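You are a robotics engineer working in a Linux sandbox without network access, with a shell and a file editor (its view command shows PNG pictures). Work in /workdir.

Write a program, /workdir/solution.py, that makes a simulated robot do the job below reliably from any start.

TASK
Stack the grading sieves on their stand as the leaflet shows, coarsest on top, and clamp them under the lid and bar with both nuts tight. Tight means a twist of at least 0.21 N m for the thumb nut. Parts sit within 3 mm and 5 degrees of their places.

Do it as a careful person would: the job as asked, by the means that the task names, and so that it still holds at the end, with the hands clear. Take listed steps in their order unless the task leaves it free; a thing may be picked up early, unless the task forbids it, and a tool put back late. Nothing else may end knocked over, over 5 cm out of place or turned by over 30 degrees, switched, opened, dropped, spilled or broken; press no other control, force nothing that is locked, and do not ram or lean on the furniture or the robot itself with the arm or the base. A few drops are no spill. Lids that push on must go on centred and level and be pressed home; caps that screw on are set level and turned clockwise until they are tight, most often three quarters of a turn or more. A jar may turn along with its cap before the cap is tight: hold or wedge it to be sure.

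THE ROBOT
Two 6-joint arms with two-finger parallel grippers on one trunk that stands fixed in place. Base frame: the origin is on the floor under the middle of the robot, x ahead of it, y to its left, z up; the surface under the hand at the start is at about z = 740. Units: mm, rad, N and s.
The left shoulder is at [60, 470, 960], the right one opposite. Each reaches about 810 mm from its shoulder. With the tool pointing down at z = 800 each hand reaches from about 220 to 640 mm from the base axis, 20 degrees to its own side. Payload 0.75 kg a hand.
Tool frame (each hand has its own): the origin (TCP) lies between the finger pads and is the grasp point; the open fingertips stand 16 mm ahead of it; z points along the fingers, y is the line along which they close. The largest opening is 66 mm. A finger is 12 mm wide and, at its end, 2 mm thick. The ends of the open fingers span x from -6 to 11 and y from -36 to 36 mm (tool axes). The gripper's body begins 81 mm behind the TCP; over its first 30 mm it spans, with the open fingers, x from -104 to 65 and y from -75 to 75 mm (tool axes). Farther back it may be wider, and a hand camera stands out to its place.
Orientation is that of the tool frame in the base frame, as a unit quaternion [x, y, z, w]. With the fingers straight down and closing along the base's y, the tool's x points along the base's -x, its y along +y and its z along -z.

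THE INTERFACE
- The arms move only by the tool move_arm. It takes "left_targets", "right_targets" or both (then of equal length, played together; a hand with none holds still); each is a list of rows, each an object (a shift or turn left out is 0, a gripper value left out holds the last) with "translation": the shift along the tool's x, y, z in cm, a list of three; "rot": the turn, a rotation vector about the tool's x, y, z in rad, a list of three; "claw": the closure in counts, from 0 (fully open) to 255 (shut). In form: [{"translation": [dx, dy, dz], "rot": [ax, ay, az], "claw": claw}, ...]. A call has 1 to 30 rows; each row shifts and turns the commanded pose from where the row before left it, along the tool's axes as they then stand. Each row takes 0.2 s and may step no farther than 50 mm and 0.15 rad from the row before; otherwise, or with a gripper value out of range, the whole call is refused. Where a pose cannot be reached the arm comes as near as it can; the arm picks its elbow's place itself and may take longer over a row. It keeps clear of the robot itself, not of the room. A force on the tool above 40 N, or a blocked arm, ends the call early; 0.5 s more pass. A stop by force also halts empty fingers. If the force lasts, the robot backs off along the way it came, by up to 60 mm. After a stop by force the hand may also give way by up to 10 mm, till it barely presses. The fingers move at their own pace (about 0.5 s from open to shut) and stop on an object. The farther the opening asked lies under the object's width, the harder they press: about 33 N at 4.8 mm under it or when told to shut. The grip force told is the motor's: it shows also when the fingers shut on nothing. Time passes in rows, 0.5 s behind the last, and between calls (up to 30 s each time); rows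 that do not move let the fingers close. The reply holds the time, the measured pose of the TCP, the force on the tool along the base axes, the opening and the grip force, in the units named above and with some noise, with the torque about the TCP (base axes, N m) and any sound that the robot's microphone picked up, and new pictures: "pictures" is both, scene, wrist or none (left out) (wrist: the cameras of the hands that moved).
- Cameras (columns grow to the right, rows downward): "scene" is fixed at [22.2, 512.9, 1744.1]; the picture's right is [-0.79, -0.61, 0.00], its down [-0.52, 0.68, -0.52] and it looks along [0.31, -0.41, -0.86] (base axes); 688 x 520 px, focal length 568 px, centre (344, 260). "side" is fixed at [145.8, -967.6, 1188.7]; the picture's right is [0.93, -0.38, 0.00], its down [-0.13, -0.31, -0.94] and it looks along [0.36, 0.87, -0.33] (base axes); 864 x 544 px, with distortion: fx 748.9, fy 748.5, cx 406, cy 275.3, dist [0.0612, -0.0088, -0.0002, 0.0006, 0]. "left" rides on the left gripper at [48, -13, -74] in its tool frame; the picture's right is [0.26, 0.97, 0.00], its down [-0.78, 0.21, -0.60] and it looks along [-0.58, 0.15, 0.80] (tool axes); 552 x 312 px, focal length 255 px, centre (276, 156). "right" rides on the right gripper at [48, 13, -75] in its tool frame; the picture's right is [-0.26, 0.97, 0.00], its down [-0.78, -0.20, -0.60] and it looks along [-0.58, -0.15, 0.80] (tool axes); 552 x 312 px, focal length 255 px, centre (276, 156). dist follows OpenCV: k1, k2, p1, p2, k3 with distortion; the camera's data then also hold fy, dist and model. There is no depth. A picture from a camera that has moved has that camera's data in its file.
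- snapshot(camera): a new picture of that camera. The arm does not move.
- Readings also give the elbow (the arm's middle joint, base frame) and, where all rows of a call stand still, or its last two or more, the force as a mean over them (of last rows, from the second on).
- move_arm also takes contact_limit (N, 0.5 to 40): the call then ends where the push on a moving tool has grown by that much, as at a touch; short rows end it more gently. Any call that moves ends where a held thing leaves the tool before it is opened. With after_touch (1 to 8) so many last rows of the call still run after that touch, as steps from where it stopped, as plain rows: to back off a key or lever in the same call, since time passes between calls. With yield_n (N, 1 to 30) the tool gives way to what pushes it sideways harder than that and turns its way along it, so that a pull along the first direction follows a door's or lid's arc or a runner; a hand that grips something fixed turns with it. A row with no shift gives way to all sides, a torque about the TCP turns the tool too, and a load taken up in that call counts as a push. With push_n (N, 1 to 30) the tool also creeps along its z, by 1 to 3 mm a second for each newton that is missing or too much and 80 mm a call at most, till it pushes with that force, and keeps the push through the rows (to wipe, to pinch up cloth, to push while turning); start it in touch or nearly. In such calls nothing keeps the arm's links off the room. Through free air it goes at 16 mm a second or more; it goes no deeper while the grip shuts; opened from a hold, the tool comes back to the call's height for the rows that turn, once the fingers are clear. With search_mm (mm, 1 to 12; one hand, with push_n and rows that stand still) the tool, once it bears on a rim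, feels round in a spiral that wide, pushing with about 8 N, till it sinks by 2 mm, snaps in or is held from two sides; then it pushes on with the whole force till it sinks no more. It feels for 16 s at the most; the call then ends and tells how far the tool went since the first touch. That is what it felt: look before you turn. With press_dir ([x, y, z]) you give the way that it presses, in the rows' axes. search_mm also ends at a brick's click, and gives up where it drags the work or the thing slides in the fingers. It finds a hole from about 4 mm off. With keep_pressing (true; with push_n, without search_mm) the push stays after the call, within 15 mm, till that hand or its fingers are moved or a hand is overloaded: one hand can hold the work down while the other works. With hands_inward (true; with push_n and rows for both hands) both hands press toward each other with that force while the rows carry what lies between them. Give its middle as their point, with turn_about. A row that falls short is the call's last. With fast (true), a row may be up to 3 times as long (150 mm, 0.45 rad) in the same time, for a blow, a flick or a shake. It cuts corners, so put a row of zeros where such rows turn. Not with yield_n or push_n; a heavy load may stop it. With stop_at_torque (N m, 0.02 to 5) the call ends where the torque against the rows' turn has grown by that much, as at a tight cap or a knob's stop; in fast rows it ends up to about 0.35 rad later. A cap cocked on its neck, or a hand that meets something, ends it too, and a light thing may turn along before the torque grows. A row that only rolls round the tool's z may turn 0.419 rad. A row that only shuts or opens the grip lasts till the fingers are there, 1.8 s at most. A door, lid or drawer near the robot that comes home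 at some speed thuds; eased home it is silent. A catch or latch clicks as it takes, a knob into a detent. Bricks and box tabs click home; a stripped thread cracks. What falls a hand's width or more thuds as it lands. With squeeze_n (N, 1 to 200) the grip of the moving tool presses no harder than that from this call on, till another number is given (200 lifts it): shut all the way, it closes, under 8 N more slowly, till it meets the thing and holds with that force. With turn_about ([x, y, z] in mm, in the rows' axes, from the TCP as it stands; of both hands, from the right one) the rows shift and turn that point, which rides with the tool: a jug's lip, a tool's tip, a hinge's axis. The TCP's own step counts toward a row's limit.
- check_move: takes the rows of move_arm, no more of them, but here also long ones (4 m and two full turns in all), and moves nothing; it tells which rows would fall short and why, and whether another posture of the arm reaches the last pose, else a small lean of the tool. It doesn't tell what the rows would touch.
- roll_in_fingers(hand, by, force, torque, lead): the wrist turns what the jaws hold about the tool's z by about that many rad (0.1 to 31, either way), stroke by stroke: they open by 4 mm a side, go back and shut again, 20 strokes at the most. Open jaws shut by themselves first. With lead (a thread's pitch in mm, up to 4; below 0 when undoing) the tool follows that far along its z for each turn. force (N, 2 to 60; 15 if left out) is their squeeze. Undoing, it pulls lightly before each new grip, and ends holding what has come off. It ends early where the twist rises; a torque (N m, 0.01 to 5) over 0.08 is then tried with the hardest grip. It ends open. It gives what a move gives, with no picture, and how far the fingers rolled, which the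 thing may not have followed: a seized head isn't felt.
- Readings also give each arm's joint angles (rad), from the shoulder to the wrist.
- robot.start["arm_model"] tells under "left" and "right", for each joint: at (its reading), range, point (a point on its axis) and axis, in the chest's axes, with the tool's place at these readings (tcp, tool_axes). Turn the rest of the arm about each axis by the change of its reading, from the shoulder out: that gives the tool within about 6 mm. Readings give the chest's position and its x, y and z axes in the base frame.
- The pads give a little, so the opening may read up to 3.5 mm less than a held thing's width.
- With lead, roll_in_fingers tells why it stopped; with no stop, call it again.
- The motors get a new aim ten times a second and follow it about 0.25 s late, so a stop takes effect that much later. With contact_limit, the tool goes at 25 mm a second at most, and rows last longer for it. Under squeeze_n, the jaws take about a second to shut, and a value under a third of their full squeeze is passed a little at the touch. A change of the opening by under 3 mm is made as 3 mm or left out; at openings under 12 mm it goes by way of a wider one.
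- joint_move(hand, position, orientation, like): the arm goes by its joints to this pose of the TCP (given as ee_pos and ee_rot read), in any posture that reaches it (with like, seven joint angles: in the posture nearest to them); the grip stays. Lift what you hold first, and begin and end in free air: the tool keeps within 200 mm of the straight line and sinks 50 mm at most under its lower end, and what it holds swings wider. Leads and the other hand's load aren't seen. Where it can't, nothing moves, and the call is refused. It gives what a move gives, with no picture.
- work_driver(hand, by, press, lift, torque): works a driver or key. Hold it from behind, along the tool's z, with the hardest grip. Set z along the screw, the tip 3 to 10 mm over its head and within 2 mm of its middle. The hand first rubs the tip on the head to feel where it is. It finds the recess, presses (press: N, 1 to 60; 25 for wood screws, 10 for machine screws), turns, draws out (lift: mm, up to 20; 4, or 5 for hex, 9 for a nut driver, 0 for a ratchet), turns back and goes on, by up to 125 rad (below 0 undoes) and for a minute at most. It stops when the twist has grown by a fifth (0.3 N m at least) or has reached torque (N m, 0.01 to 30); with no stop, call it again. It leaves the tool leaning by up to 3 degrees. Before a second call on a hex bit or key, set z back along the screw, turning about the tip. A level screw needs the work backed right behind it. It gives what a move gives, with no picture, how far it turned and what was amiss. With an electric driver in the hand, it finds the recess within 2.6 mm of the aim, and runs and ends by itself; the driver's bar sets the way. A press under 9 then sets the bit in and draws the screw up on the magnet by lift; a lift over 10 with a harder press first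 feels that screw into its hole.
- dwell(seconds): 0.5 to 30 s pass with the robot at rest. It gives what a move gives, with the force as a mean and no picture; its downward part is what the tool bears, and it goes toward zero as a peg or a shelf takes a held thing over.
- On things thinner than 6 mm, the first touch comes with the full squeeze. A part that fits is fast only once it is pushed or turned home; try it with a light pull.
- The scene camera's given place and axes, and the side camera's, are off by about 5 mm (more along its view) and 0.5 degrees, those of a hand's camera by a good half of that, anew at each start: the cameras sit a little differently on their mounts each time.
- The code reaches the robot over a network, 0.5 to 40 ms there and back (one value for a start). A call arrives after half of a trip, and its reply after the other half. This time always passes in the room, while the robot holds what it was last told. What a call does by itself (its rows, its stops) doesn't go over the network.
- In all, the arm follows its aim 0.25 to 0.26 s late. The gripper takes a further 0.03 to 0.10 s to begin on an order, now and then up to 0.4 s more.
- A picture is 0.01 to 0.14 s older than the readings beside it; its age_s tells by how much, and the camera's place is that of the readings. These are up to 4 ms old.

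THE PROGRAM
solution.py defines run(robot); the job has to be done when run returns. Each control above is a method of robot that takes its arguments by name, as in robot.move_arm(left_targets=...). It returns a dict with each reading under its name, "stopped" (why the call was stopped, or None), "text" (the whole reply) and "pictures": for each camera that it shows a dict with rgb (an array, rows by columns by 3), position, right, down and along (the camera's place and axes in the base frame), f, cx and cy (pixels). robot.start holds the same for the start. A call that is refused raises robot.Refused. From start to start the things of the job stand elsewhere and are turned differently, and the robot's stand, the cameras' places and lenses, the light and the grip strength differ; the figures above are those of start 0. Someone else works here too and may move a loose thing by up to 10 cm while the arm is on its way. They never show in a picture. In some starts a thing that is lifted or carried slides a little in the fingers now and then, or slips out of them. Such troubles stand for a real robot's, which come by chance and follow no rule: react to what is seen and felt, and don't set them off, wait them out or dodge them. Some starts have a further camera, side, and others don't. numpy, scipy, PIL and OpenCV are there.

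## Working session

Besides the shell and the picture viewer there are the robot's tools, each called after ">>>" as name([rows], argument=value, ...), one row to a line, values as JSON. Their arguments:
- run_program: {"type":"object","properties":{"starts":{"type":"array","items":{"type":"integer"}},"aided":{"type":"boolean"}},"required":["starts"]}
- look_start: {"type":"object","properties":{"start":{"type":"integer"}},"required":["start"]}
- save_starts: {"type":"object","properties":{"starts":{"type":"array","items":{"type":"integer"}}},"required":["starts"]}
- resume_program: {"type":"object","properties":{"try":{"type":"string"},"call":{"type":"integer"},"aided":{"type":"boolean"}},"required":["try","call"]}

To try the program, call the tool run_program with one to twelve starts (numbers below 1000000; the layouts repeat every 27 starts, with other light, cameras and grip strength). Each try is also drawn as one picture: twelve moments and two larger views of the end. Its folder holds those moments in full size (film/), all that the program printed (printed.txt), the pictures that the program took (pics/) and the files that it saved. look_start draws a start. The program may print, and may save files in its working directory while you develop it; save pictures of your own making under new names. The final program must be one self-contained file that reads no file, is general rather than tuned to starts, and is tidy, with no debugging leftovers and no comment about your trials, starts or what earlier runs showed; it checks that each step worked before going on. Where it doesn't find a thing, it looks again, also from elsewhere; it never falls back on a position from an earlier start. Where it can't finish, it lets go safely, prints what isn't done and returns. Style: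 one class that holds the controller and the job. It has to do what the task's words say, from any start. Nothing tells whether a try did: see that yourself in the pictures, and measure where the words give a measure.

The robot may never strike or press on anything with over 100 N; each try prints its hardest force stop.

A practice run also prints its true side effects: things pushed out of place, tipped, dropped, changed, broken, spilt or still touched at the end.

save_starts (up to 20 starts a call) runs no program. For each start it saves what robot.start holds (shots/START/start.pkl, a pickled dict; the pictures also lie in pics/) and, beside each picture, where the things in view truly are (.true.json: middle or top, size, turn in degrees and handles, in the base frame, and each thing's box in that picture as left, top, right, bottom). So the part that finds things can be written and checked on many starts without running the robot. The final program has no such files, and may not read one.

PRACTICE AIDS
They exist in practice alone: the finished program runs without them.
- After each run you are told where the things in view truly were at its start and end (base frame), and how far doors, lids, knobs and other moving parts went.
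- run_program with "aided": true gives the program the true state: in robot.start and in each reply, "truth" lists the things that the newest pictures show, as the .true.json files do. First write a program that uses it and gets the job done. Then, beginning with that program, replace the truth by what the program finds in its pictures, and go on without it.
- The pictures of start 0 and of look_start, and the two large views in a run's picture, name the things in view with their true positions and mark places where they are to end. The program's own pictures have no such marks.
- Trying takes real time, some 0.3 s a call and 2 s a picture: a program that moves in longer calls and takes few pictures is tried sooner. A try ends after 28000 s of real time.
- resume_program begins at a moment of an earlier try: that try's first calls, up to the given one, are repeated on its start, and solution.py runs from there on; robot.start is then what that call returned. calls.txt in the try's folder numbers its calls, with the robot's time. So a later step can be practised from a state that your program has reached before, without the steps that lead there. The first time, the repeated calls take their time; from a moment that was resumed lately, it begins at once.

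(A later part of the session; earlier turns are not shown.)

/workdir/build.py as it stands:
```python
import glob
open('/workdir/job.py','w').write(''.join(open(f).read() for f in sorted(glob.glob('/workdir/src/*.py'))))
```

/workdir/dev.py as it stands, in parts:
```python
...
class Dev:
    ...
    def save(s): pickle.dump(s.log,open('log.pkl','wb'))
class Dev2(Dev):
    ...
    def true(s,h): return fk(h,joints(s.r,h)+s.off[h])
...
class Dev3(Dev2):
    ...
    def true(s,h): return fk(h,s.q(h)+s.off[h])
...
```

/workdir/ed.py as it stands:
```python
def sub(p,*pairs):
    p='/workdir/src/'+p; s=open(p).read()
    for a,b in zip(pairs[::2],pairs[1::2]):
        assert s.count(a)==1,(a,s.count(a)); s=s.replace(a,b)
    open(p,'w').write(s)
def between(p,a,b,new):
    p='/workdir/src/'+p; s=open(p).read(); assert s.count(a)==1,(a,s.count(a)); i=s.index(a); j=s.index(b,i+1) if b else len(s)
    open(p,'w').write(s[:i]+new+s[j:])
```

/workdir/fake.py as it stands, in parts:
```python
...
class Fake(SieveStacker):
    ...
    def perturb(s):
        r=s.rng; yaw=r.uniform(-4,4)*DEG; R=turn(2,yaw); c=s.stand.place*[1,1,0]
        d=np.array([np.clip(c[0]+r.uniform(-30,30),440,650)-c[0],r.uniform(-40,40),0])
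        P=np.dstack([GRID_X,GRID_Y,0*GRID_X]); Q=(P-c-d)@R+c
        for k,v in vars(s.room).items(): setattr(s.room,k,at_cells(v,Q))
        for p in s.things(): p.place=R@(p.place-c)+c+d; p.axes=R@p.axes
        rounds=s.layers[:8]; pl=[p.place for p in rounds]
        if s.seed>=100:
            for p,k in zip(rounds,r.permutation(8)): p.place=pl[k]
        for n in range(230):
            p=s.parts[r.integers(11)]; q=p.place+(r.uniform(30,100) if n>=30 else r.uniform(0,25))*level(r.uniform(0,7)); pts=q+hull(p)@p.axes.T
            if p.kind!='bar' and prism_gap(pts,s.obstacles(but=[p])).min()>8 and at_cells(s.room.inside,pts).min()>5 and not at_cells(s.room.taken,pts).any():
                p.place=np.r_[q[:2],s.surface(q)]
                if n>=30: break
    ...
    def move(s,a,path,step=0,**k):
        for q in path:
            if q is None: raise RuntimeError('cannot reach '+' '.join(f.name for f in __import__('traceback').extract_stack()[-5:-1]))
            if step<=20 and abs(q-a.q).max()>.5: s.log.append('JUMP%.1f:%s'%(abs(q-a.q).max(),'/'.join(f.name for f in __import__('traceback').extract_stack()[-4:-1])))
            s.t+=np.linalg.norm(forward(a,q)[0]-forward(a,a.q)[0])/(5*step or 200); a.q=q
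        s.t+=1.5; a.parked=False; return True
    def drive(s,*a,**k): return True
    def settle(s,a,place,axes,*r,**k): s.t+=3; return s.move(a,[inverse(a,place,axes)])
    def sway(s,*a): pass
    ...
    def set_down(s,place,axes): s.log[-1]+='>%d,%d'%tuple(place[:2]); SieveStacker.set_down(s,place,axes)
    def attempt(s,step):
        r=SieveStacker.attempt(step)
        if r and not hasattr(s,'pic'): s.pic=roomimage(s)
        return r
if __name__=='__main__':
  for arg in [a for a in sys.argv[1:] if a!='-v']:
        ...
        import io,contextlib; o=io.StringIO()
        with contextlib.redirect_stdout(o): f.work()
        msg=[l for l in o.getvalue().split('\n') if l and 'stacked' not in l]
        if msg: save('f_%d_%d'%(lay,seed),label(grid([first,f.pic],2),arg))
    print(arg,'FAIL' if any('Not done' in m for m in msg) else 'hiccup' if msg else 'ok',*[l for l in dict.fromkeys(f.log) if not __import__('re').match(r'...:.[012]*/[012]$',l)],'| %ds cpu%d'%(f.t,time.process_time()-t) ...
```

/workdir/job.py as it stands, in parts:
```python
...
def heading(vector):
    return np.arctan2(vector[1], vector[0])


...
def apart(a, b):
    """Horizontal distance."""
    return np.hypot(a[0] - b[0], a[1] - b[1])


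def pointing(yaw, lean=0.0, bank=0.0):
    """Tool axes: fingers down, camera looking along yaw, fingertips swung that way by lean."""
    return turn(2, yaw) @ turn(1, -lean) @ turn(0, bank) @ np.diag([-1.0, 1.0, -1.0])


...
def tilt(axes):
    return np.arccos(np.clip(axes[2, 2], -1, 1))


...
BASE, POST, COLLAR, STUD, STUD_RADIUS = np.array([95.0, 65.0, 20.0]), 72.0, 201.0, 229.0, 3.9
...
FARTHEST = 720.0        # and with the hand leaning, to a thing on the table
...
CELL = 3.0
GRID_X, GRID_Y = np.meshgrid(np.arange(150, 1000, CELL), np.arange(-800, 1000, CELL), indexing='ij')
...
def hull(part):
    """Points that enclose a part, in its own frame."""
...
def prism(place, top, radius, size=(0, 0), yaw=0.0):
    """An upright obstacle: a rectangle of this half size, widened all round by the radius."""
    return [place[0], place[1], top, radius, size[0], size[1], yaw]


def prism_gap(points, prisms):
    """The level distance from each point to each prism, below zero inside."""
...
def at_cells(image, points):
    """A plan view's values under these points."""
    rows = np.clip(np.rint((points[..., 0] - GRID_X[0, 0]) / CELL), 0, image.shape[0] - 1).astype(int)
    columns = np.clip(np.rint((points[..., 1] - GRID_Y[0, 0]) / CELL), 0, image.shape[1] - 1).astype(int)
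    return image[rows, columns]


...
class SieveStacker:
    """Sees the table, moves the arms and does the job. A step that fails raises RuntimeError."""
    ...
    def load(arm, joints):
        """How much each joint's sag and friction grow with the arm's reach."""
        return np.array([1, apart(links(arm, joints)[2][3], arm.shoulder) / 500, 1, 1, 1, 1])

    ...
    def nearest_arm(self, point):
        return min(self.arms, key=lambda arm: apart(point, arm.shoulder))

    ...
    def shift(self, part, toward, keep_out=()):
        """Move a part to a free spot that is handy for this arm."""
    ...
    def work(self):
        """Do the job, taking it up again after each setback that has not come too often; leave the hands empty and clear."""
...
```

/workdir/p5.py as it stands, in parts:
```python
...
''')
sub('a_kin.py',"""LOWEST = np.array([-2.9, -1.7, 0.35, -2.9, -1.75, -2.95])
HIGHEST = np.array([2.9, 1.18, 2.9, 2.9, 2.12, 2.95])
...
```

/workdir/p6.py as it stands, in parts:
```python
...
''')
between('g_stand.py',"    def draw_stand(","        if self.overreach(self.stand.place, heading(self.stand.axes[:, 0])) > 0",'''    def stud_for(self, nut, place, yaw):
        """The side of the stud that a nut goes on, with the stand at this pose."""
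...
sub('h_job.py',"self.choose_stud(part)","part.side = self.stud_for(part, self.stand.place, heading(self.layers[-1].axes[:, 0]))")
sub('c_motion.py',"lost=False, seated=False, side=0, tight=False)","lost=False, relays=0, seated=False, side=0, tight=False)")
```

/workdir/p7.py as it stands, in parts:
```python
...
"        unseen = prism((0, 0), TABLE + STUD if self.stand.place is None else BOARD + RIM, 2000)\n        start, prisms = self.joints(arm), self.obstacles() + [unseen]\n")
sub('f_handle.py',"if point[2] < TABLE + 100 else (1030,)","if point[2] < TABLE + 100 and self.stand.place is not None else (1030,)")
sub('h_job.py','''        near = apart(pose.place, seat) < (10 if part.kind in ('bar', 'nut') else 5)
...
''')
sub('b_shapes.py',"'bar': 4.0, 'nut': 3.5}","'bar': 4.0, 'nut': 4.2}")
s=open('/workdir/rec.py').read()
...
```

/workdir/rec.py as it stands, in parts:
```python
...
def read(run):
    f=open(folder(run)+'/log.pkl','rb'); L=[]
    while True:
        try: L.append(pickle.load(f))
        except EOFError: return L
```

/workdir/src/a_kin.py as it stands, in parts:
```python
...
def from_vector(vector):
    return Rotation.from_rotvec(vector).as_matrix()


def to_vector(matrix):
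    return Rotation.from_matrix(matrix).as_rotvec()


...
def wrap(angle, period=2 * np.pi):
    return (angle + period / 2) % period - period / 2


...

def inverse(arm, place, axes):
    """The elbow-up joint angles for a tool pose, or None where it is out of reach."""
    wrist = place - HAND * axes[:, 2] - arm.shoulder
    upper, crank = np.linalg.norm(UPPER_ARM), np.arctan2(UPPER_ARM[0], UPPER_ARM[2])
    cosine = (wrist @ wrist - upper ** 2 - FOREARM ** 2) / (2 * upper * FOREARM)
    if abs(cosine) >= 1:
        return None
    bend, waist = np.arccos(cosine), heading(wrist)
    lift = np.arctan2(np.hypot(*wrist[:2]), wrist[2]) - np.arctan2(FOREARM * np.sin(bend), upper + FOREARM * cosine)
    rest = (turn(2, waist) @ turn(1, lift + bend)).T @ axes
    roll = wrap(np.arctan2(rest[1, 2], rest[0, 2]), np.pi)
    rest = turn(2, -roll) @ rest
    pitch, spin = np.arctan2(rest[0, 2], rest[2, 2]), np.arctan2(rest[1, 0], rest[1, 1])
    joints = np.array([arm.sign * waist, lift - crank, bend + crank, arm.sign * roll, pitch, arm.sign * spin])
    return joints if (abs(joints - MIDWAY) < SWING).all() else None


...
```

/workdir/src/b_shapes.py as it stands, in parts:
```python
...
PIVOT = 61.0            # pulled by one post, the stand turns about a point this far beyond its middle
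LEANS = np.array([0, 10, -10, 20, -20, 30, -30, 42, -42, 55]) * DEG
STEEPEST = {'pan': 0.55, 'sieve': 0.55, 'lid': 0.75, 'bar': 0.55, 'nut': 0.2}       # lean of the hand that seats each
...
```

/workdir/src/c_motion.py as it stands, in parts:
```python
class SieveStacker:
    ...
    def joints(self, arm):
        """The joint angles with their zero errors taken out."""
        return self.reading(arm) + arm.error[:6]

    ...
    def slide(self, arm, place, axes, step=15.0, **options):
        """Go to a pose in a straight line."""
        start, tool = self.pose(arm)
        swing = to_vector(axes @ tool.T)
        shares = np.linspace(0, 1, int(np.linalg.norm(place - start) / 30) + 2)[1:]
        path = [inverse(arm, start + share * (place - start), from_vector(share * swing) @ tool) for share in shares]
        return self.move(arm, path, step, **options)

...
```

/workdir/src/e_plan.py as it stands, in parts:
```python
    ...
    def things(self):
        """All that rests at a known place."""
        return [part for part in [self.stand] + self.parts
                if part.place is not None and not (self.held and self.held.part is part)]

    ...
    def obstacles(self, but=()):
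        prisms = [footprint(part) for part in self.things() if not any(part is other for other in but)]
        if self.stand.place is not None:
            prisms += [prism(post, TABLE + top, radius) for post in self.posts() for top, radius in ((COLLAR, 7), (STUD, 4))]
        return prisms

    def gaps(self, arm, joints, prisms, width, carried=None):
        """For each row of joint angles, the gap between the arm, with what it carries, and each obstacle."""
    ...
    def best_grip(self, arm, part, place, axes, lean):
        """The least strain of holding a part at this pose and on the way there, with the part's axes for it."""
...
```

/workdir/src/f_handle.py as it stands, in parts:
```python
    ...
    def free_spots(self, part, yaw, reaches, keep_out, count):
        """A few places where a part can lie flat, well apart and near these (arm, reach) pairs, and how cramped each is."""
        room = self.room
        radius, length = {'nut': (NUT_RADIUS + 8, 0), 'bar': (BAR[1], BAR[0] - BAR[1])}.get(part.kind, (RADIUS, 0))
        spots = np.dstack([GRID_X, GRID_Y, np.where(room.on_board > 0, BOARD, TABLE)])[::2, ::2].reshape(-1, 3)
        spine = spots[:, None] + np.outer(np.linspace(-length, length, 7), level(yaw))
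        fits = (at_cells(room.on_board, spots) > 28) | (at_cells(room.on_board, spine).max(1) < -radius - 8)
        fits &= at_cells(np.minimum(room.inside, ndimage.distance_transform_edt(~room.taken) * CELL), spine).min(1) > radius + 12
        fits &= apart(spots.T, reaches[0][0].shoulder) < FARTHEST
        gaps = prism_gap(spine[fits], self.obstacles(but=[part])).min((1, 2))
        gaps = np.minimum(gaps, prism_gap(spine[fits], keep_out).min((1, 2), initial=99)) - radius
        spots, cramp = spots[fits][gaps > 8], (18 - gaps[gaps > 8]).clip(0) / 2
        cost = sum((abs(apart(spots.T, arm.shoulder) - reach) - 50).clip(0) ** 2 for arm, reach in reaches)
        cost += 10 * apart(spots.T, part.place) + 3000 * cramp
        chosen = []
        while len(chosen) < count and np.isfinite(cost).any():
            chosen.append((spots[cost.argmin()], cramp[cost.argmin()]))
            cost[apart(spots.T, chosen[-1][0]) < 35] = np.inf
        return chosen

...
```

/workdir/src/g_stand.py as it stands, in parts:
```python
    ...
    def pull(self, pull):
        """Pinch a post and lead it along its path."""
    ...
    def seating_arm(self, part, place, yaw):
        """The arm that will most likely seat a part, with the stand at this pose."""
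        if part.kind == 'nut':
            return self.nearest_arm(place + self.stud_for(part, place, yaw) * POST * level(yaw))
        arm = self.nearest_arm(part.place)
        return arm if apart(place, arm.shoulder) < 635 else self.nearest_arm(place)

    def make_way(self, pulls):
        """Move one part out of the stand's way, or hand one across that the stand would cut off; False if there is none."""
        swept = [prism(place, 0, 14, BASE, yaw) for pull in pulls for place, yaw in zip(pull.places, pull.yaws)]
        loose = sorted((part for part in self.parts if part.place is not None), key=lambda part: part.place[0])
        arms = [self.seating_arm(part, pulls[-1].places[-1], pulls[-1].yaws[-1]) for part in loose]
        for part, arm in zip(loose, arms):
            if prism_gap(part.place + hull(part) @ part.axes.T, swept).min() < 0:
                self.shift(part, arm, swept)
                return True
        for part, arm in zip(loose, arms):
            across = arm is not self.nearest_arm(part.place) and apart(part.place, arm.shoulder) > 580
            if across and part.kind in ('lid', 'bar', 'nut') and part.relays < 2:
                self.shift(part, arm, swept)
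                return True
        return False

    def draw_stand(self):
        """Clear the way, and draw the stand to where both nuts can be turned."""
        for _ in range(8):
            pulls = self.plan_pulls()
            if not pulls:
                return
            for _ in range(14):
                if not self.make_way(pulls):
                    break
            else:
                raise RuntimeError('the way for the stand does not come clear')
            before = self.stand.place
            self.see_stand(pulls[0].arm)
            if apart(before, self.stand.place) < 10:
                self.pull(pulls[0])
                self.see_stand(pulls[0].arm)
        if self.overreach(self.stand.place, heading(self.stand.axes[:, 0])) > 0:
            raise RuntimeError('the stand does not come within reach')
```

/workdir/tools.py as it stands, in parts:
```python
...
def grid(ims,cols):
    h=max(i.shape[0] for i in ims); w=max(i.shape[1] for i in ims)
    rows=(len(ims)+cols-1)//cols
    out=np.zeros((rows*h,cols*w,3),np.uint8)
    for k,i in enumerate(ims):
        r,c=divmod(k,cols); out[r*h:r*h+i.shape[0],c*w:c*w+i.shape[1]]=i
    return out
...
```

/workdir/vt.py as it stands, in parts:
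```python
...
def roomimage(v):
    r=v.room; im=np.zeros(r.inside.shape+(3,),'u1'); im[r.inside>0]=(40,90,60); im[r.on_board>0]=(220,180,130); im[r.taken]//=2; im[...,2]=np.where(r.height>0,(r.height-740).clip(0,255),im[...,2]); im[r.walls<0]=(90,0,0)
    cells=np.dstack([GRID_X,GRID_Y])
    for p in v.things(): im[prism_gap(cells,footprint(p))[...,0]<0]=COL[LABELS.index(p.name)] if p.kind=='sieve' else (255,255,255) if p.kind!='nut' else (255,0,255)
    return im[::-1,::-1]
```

```bash
cd /workdir; export OMP_NUM_THREADS=1 OPENBLAS_NUM_THREADS=1; python - <<'E'
from ed import *
sub('a_kin.py','''def inverse(arm, place, axes):
    """The elbow-up joint angles for a tool pose, or None where it is out of reach."""''','''def inverse(arm, place, axes, roll=0.0):
    """The elbow-up joint angles for a tool pose, with the forearm near this roll, or None where it is out of reach."""''',
"    roll = wrap(np.arctan2(rest[1, 2], rest[0, 2]), np.pi)\n","    roll = arm.sign * roll + wrap(np.arctan2(rest[1, 2], rest[0, 2]) - arm.sign * roll, np.pi)\n")
sub('c_motion.py','''        swing = to_vector(axes @ tool.T)
''','''        swing, roll = to_vector(axes @ tool.T), self.joints(arm)[3]
''',"from_vector(share * swing) @ tool) for share in shares]","from_vector(share * swing) @ tool, roll) for share in shares]")
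s=open('fake.py').read().replace("return s.move(a,[inverse(a,place,axes)])","return s.move(a,[inverse(a,place,axes,a.q[3])])"); open('fake.py','w').write(s)
E
python build.py; (O=b python t30.py 023_start{23,24,25,26,27,30} > v/t30b.txt 2>&1 &) ; python fake.py 9:1 15:0 7:2 7:4 7:5 7:6 7:7| cut -c1-420; cat v/t30b.txt
```

```text
Still running in the background as job /tmp/bash_jobs.1000/7e86fa12edcd (pid 9065).
```

```bash
cat /tmp/bash_jobs.1000/7e86fa12edcd/stdout /tmp/bash_jobs.1000/7e86fa12edcd/stderr
```

```text
9:1 ok STAND[509 272]/69(500) blu:r0/0>414,-2 yel:l30/2 lid:r55/17>414,58 | 991s cpu7
15:0 ok pulll STAND[362  79]/-177(538) pan:r-10/2 pur:l-10/2 blu:r-10/2 gre:l-10/2 yel:r30/2 lid:r0/0>390,-92 lid:l-30/5 bar:l30/2 | 994s cpu7
7:2 FAIL fir:l0/0>516,340 ora:l0/0>420,352 pan:l0/0>510,430 sec:l0/1>456,508 bar:r10/1>438,-14 bar:r10/1>474,-68 lid:r55/16>684,-206 lid:r30/2>546,-44 pulll STAND[473 181]/52(512) blu:r0/0>558,-236 blu:r0/0>558,-272 blu:r0/0>558,-200 | 1528s cpu185 Setback: no arm can bring the blue to its place Not done: the blue is not in place; the green is not in place; the yellow is not in place;
7:4 FAIL ora:l0/0>408,310 pan:l0/0>510,370 sec:l0/1>546,454 bar:r0/0>462,-74 bar:r0/0>426,-50 lid:r30/2>390,40 lid:l0/0>426,454 pulll STAND[462 153]/53(518) blu:r0/0>474,-278 blu:r0/0>474,-242 blu:r0/0>510,-242 blu:r0/0>510,-278 blu:r0/0>480,-206 blu:r0/0>480,-170 blu:r0/0>516,-170 blu:r0/0>516,-206 blu:r0/0>516,-134 | 1489s cpu226 Setback: no arm can bring the blue to its place Not done: the blue is not in place; th
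7:5 FAIL fir:l0/0>510,316 ora:l0/0>438,364 pan:l0/0>546,412 sec:l10/1>498,490 bar:r0/0>444,-44 bar:r10/1>480,-62 lid:r30/2>450,70 lid:l-10/1>582,658 pulll STAND[488 159]/55(535) blu:r0/0>522,-260 blu:r0/0>528,-224 blu:r0/0>528,-188 blu:r0/0>528,-218 | 1542s cpu201 Setback: no arm can bring the blue to its place Not done: the blue is not in place; the green is not in place; the yellow is not in place;
7:6 FAIL fir:l0/0>504,328 ora:l0/0>420,340 pan:l0/0>582,364 sec:l0/1>522,436 bar:r20/2>492,-56 bar:l30/3>462,442 | 308s cpu19 Setback: there is no way to move the lid Not done: the pan is not in place; the purple is not in place; the blue is not in place; t
7:7 ok fir:l0/0>408,316 ora:l0/0>492,322 pan:l0/0>396,400 sec:l10/1>504,418 bar:r0/0>414,-50 bar:r0/0>450,-104 lid:r30/2>414,64 lid:l0/0>576,646 pulll STAND[440 132]/50(516) blu:r30/3>528,28 blu:l10/6 yel:r30/2>522,-62 yel:l42/9>582,520 bar:l30/4 | 1515s cpu30
23 front 255
24 front 255
25 front 303
26 front 249
0 front 303
3 front 198
```

```bash
cd /workdir; export OMP_NUM_THREADS=1 OPENBLAS_NUM_THREADS=1; python - <<'E'
from ed import *
sub('f_handle.py','''        fits &= at_cells(np.minimum(room.inside, ndimage.distance_transform_edt(~room.taken) * CELL), spine).min(1) > radius + 12
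        fits &= apart(spots.T, reaches[0][0].shoulder) < FARTHEST
''','''        fits &= at_cells(ndimage.distance_transform_edt(~room.taken) * CELL, spine).min(1) > radius + 12
        fits &= (at_cells(room.inside, spine).min(1) > 30) & (apart(spots.T, reaches[0][0].shoulder) < FARTHEST)
''','''        gaps = np.minimum(gaps, prism_gap(spine[fits], keep_out).min((1, 2), initial=99)) - radius
        spots, cramp = spots[fits][gaps > 8], (18 - gaps[gaps > 8]).clip(0) / 2
''','''        gaps = np.minimum(gaps, prism_gap(spine[fits], keep_out).min((1, 2), initial=99)) - radius
        spots, cramp = spots[fits][gaps > 8], (18 - gaps[gaps > 8]).clip(0) / 2
        cramp += (radius + 12 - at_cells(room.inside, spots)).clip(0) / 10
''')
s=open('fake.py').read().replace("""    def attempt(s,step):
        r=SieveStacker.attempt(step)
        if r and not hasattr(s,'pic'): s.pic=roomimage(s)
""","""    def attempt(s,step):
        if getattr(s,'n',0)>1: raise SystemError
        r=SieveStacker.attempt(step); s.n=getattr(s,'n',0)+bool(r)
        if r and not hasattr(s,'pic'): s.pic=roomimage(s)
""").replace("        with contextlib.redirect_stdout(o): f.work()\n","        with contextlib.redirect_stdout(o):\n            try: f.work()\n            except SystemError: print('Not done')\n"); open('fake.py','w').write(s)
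E
python build.py; for a in 7:2 7:4 7:5 7:6 25:0 25:1; do echo $a; done | xargs -P 2 -n 1 python fake.py | cut -c1-420
```

```text
7:4 ok ora:l0/0>408,310 pan:l0/0>510,370 sec:l0/1>546,454 bar:r0/0>450,-68 bar:l30/3>456,508 lid:r30/2>390,40 lid:l-10/1>588,652 pulll STAND[462 153]/53(518) blu:r0/0>480,-56 blu:l-30/3 yel:r30/2>480,-56 yel:l30/2 lid:l-10/1 fir:l-10/3 | 1429s cpu29
7:2 FAIL fir:l0/0>516,340 ora:l0/0>420,352 pan:l0/0>510,430 sec:l0/1>456,508 bar:r10/1>444,-14 bar:r10/1>474,-68 lid:r55/16>684,-206 lid:r30/2>546,-44 pulll STAND[473 181]/52(512) blu:r0/0>558,-236 blu:r0/0>558,-272 blu:r0/0>558,-200 | 956s cpu92 Setback: no arm can bring the blue to its place Not done
7:6 FAIL fir:l0/0>504,328 ora:l0/0>420,340 pan:l0/0>582,364 sec:l0/1>522,436 bar:r20/2>492,-56 bar:l30/3>462,442 | 297s cpu19 Setback: there is no way to move the lid Not done
25:0 ok fir:r30/2>504,-260 pulll pullr STAND[410   0]/-85(534) gre:l-30/2 | 1069s cpu9
7:5 FAIL fir:l0/0>510,316 ora:l0/0>438,364 pan:l0/0>546,412 sec:l10/1>498,490 bar:r0/0>444,-44 bar:r10/1>480,-62 lid:r30/2>450,70 lid:l0/0>588,646 pulll STAND[488 159]/55(535) blu:r0/0>522,-260 blu:r0/0>528,-224 blu:r0/0>528,-188 blu:r0/0>528,-218 | 969s cpu100 Setback: no arm can bring the blue to its place Not done
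25:1 ok fir:r30/3>492,-224 pulll pan:r0/0>444,-464 pullr STAND[378  19]/-102(517) gre:l42/8>570,478 | 1174s cpu13
```

```bash
cd /workdir; export OMP_NUM_THREADS=1 OPENBLAS_NUM_THREADS=1; python - <<'E'
from ed import *
between('g_stand.py','    def make_way(','    def draw_stand(','''    def make_way(self, pulls):
        """Move one part out of the stand's way, or hand one across that the stand would cut off; False if there is none."""
        swept = [prism(place, 0, 14, BASE, yaw) for pull in pulls for place, yaw in zip(pull.places, pull.yaws)]
        moves = []
        for part in self.things()[1:]:
            arm = self.seating_arm(part, pulls[-1].places[-1], pulls[-1].yaws[-1])
            in_way = prism_gap(part.place + hull(part) @ part.axes.T, swept).min() < 0
            across = arm is not self.nearest_arm(part.place) and apart(part.place, arm.shoulder) > 580
            if in_way or across and part.kind in ('lid', 'bar', 'nut') and part.relays < 2:
                moves.append(((part.kind == 'nut', not in_way, part.place[0]), part, arm))
        if moves:
            self.shift(*min(moves, key=lambda move: move[0])[1:], swept)
        return bool(moves)

''')
s=open('fake.py').read().replace("        P=np.dstack([GRID_X","        if s.seed>=200: d,R=0*d,np.eye(3)\n        P=np.dstack([GRID_X").replace("if s.seed>=100:","if 200>s.seed>=100:"); open('fake.py','w').write(s)
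E
python build.py; for a in 7:2 7:4 7:5 7:6 7:0 7:20{1,2,3,4,5,6,7,8,9}; do echo $a; done | xargs -P 2 -n 1 python fake.py | cut -c1-330
```

```text
7:2 FAIL ora:l0/0>420,352 pan:l0/0>510,430 bar:r10/1>444,-14 bar:r10/1>474,-68 lid:r55/18>546,-44 lid:l42/7>570,718 fir:l0/0>528,340 sec:l0/1>432,478 pulll STAND[473 181]/52(512) blu:r20/1>540,-20 blu:l-30/5 | 789s cpu23 Setback: there is no way to move the yellow Not done
7:4 ok ora:l0/0>408,310 pan:l0/0>510,370 bar:r0/0>450,-68 bar:l30/2>516,526 lid:r30/2>390,40 lid:l0/0>408,502 sec:l10/1>426,406 pulll STAND[462 153]/53(518) blu:r0/0>480,-56 blu:l-30/3 yel:r30/2>480,-56 yel:l30/2 fir:l-10/3 | 1424s cpu28
7:6 FAIL ora:l0/0>420,340 pan:l0/0>540,334 bar:r20/2>492,-56 bar:l30/2>576,436 | 201s cpu12 Setback: there is no way to move the lid Not done
7:0 ok ora:l0/0>414,298 pan:l0/0>510,370 bar:r0/0>450,-62 bar:l20/3>444,472 lid:r42/7>444,76 lid:l0/0>540,646 fir:l0/1>378,208 sec:l10/2>420,394 pulll STAND[447 131]/50(521) blu:r0/0>498,-62 blu:l42/8>636,220 yel:r30/2>498,-62 yel:l42/7>630,478 fir:l-10/3 | 1547s cpu32
7:201 FAIL ora:l0/0>414,298 pan:l0/0>516,382 bar:r0/0>450,-62 bar:l20/2>426,544 | 200s cpu13 Setback: there is no way to move the lid Not done
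7:202 ok pan:l0/0>522,364 ora:l0/0>420,304 bar:r0/0>450,-62 bar:l20/2>504,490 lid:r55/17>420,34 lid:l-10/1>534,658 fir:l0/0>408,400 sec:l0/1>384,220 pulll STAND[460 143]/49(523) blu:r0/0>498,-62 blu:l30/2>624,214 yel:r30/2>498,-62 yel:l30/2 lid:l-10/1 sec:l-10/3 | 1527s cpu34
7:5 FAIL ora:l0/0>438,328 pan:l0/0>534,400 bar:r0/0>444,-44 bar:r10/1>480,-62 lid:r30/2>450,64 lid:l0/0>438,472 fir:l0/1>402,238 sec:l10/1>552,310 pulll STAND[488 159]/55(535) blu:r0/0>522,-260 blu:r0/0>528,-224 blu:r0/0>528,-188 blu:r0/0>528,-218 | 963s cpu101 Setback: no arm can bring the blue to its place Not done
7:203 ok ora:l0/0>432,310 pan:l0/0>552,316 bar:r0/0>450,-62 bar:l20/4>444,424 lid:r42/6>450,100 lid:l0/0>558,646 fir:l0/0>522,442 sec:l0/2>390,226 pulll STAND[474 145]/53(532) blu:r0/0>498,-62 blu:l30/2>438,544 yel:r42/6>498,-62 yel:l30/2 sec:l-10/1 | 1530s cpu31
7:204 ok ora:l0/0>414,298 pan:l0/0>504,376 bar:r0/0>450,-62 bar:l20/3>558,646 lid:r55/18>408,64 lid:l0/0>402,436 fir:l0/1>378,214 sec:l-10/2>432,652 pulll STAND[473 153]/57(531) blu:r0/0>498,-62 blu:l-30/8 yel:r30/2>498,-62 yel:l30/2 fir:l-10/2 sec:l-10/1 | 1476s cpu31
7:205 ok ora:l0/0>414,298 pan:l0/0>528,328 bar:r0/0>450,-62 bar:l20/2>414,436 lid:r42/6>444,76 lid:l0/0>516,448 sec:l0/1>420,622 pulll fir:l0/1>414,544 STAND[466 139]/52(530) blu:r0/0>498,-62 blu:l30/2>606,658 yel:r42/6>498,-62 yel:l30/2 | 1509s cpu30
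7:206 ok pan:l0/0>498,322 ora:l0/0>408,400 bar:r0/0>450,-62 bar:l20/2>624,400 lid:r55/17>438,40 lid:l0/0>570,646 fir:l0/1>486,454 sec:l0/1>390,226 pulll STAND[476 134]/53(542) blu:r0/0>498,-62 blu:l30/2>498,316 yel:r20/1>498,-62 yel:l30/2 | 1525s cpu33
7:208 FAIL pan:l0/0>522,328 ora:l0/0>408,358 | 102s cpu9 Setback: there is no way to move the yellow Not done
7:207 ok pan:l0/0>450,364 ora:l0/0>552,304 bar:r0/0>450,-62 bar:l20/3>396,538 lid:r42/6>444,94 lid:l0/0>570,646 fir:l0/0>510,436 sec:l-20/2>480,484 pulll STAND[453 125]/48(528) blu:r42/7>546,28 blu:l20/5>432,298 yel:r42/6>498,-62 yel:l42/7>570,526 | 1583s cpu31
7:209 ok pan:l0/0>516,316 bar:r0/0>450,-62 bar:l20/2>432,406 lid:r42/7>408,52 lid:l-10/1>576,652 fir:l0/0>498,406 sec:l0/0>528,478 pulll ora:l10/1>642,220 STAND[457 139]/47(525) blu:r0/0>498,-62 blu:l30/3>528,304 yel:r42/6>498,-62 yel:l30/3 lid:l-10/1 | 1535s cpu31
```

```bash
cd /workdir; export OMP_NUM_THREADS=1 OPENBLAS_NUM_THREADS=1; python - <<'E'
from fake import *
ims=[]
for seed,k in ((201,7),(6,7),(208,4),(0,7)):
    f=Fake(7,seed); p=f.layers[k]; a=f.arms[1]; print(seed,p.name,p.place,apart(p.place,a.shoulder),tilt(p.axes)/DEG,[(round(l/DEG),round(f.best_grip(a,p,p.place,p.axes,l)[0],1)) for l in LEANS[[5,7,9]]]); ims.append(roomimage(f).copy())
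    for l in (42,50,55,63,70):
        b=heading(p.place-a.shoulder); tool=pointing(b,l*DEG); tcp=p.place+19.5*UP-8*tool[:,2]; q=inverse(a,tcp,tool)
        print('  ',l,q is not None and (q.round(2).tolist(),f.gaps(a,q,f.obstacles(but=[p]),52).min().round(1)))
save('a',grid(ims,2))
E
for d in runs/0{14,21,22,23}_start*; do python - $d <<'E'
import sys,json,glob,re
d=sys.argv[1]
E
done; python - <<'E'
import json,glob,numpy as np
out=[]
for n in range(27):
    T={}
    for f in glob.glob('/workdir/shots/%d/pics/*.true.json'%n):
        j=json.load(open(f)); j=j if isinstance(j,list) else j.get('things',j)
        for t in j: T[(t['name'],tuple(t['centre']))]=t
    far=[(round(min(np.hypot(c[0]-60,c[1]-s) for s in(470,-470))),k.split()[-1]) for k,c in T if k.split()[-1] in('lid','nut','bar','pan','sieve')]
    out.append((n,max(far)))
print(out)
E
```

```text
201 lid [ 743.6 -274.5  740. ] 710.9803325142658 7.454292967157744 [(30, inf), (42, inf), (55, inf)]
   42 ([0.28, 1.13, 0.85, 0.0, 0.43, 0.0], np.float64(17.8))
   50 ([0.28, 1.09, 1.02, 0.0, 0.16, -0.0], np.float64(15.2))
   55 ([0.28, 1.08, 1.09, -0.0, 0.01, 0.0], np.float64(7.9))
   63 ([0.28, 1.09, 1.16, 0.0, -0.22, 0.0], np.float64(-6.8))
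   70 ([0.28, 1.12, 1.2, 0.0, -0.4, -0.0], np.float64(-19.7))
6 lid [ 750.3 -259.8  740. ] 721.6316125435316 7.454292967157744 [(30, inf), (42, inf), (55, inf)]
   42 False
   50 ([0.3, 1.13, 0.92, -0.0, 0.21, 0.0], np.float64(15.2))
   55 ([0.3, 1.12, 1.0, -0.0, 0.06, 0.0], np.float64(7.9))
   63 ([0.3, 1.13, 1.09, 0.0, -0.17, -0.0], np.float64(-6.8))
   70 ([0.3, 1.16, 1.12, 0.0, -0.36, -0.0], np.float64(-19.7))
208 yellow [684.2 -52.8 748. ] 750.8029085070042 0.418246888774914 [(30, inf), (42, inf), (55, inf)]
   42 False
   50 False
   55 False
   63 False
   70 False
0 lid [ 729.  -291.6  747. ] 692.4060637667536 7.454292967157744 [(30, inf), (42, np.float64(0.2)), (55, np.float64(1.2))]
   42 ([0.26, 1.03, 1.02, 0.0, 0.35, -0.0], np.float64(24.9))
   50 ([0.26, 1.01, 1.16, 0.0, 0.1, -0.0], np.float64(22.3))
   55 ([0.26, 1.01, 1.23, -0.0, -0.05, 0.0], np.float64(14.9))
   63 ([0.26, 1.02, 1.3, 0.0, -0.28, -0.0], np.float64(0.2))
   70 ([0.26, 1.06, 1.33, 0.0, -0.46, 0.0], np.float64(-12.6))
[(0, (591, 'sieve')), (1, (559, 'pan')), (2, (582, 'sieve')), (3, (594, 'nut')), (4, (595, 'lid')), (5, (636, 'sieve')), (6, (583, 'nut')), (7, (699, 'lid')), (8, (598, 'sieve')), (9, (685, 'sieve')), (10, (551, 'sieve')), (11, (604, 'lid')), (12, (603, 'lid')), (13, (595, 'sieve')), (14, (669, 'sieve')), (15, (608, 'sieve')), (16, (657, 'sieve')), (17, (581, 'sieve')), (18, (680, 'sieve')), (19, (623, 'sieve')), (20, (545, 'sieve')), (21, (549, 'sieve')), (22, (553, 'nut')), (23, (578, 'sieve')), (24, (643, 'sieve')), (25, (636, 'sieve')), (26, (557, 'lid'))]
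```

View /workdir/v/a.png

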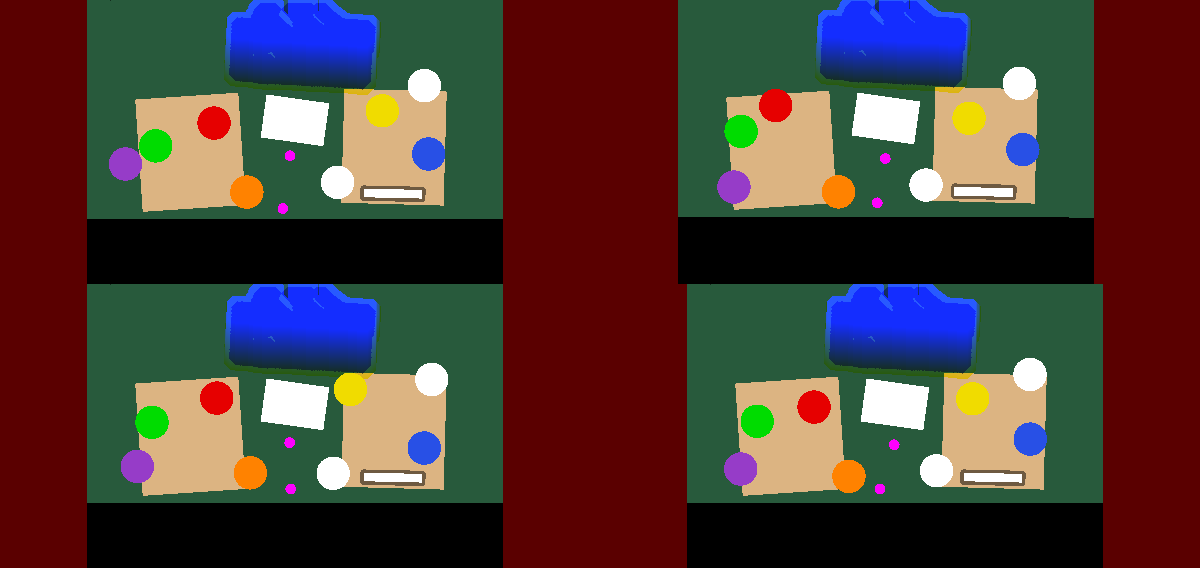

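```bash
cd /workdir; export OMP_NUM_THREADS=1 OPENBLAS_NUM_THREADS=1; python - <<'E'
from ed import *
sub('b_shapes.py','42, -42, 55])','42, -42, 48, 55])')
E
python build.py; cp -r src src_025; cat > solution.py <<'E'
import sys; sys.path.insert(0,'/workdir')
import rec
def run(robot): rec.run(robot)
E
python fake.py 7:201 9:0 | cut -c1-300
```

```text
7:201 FAIL ora:l0/0>414,298 pan:l0/0>516,382 bar:r0/0>450,-62 bar:l20/2>426,544 | 200s cpu14 Setback: there is no way to move the lid Not done
9:0 ok STAND[517 237]/66(522) blu:r0/0>408,-20 yel:l30/2 lid:r30/2>444,64 | 990s cpu8
```

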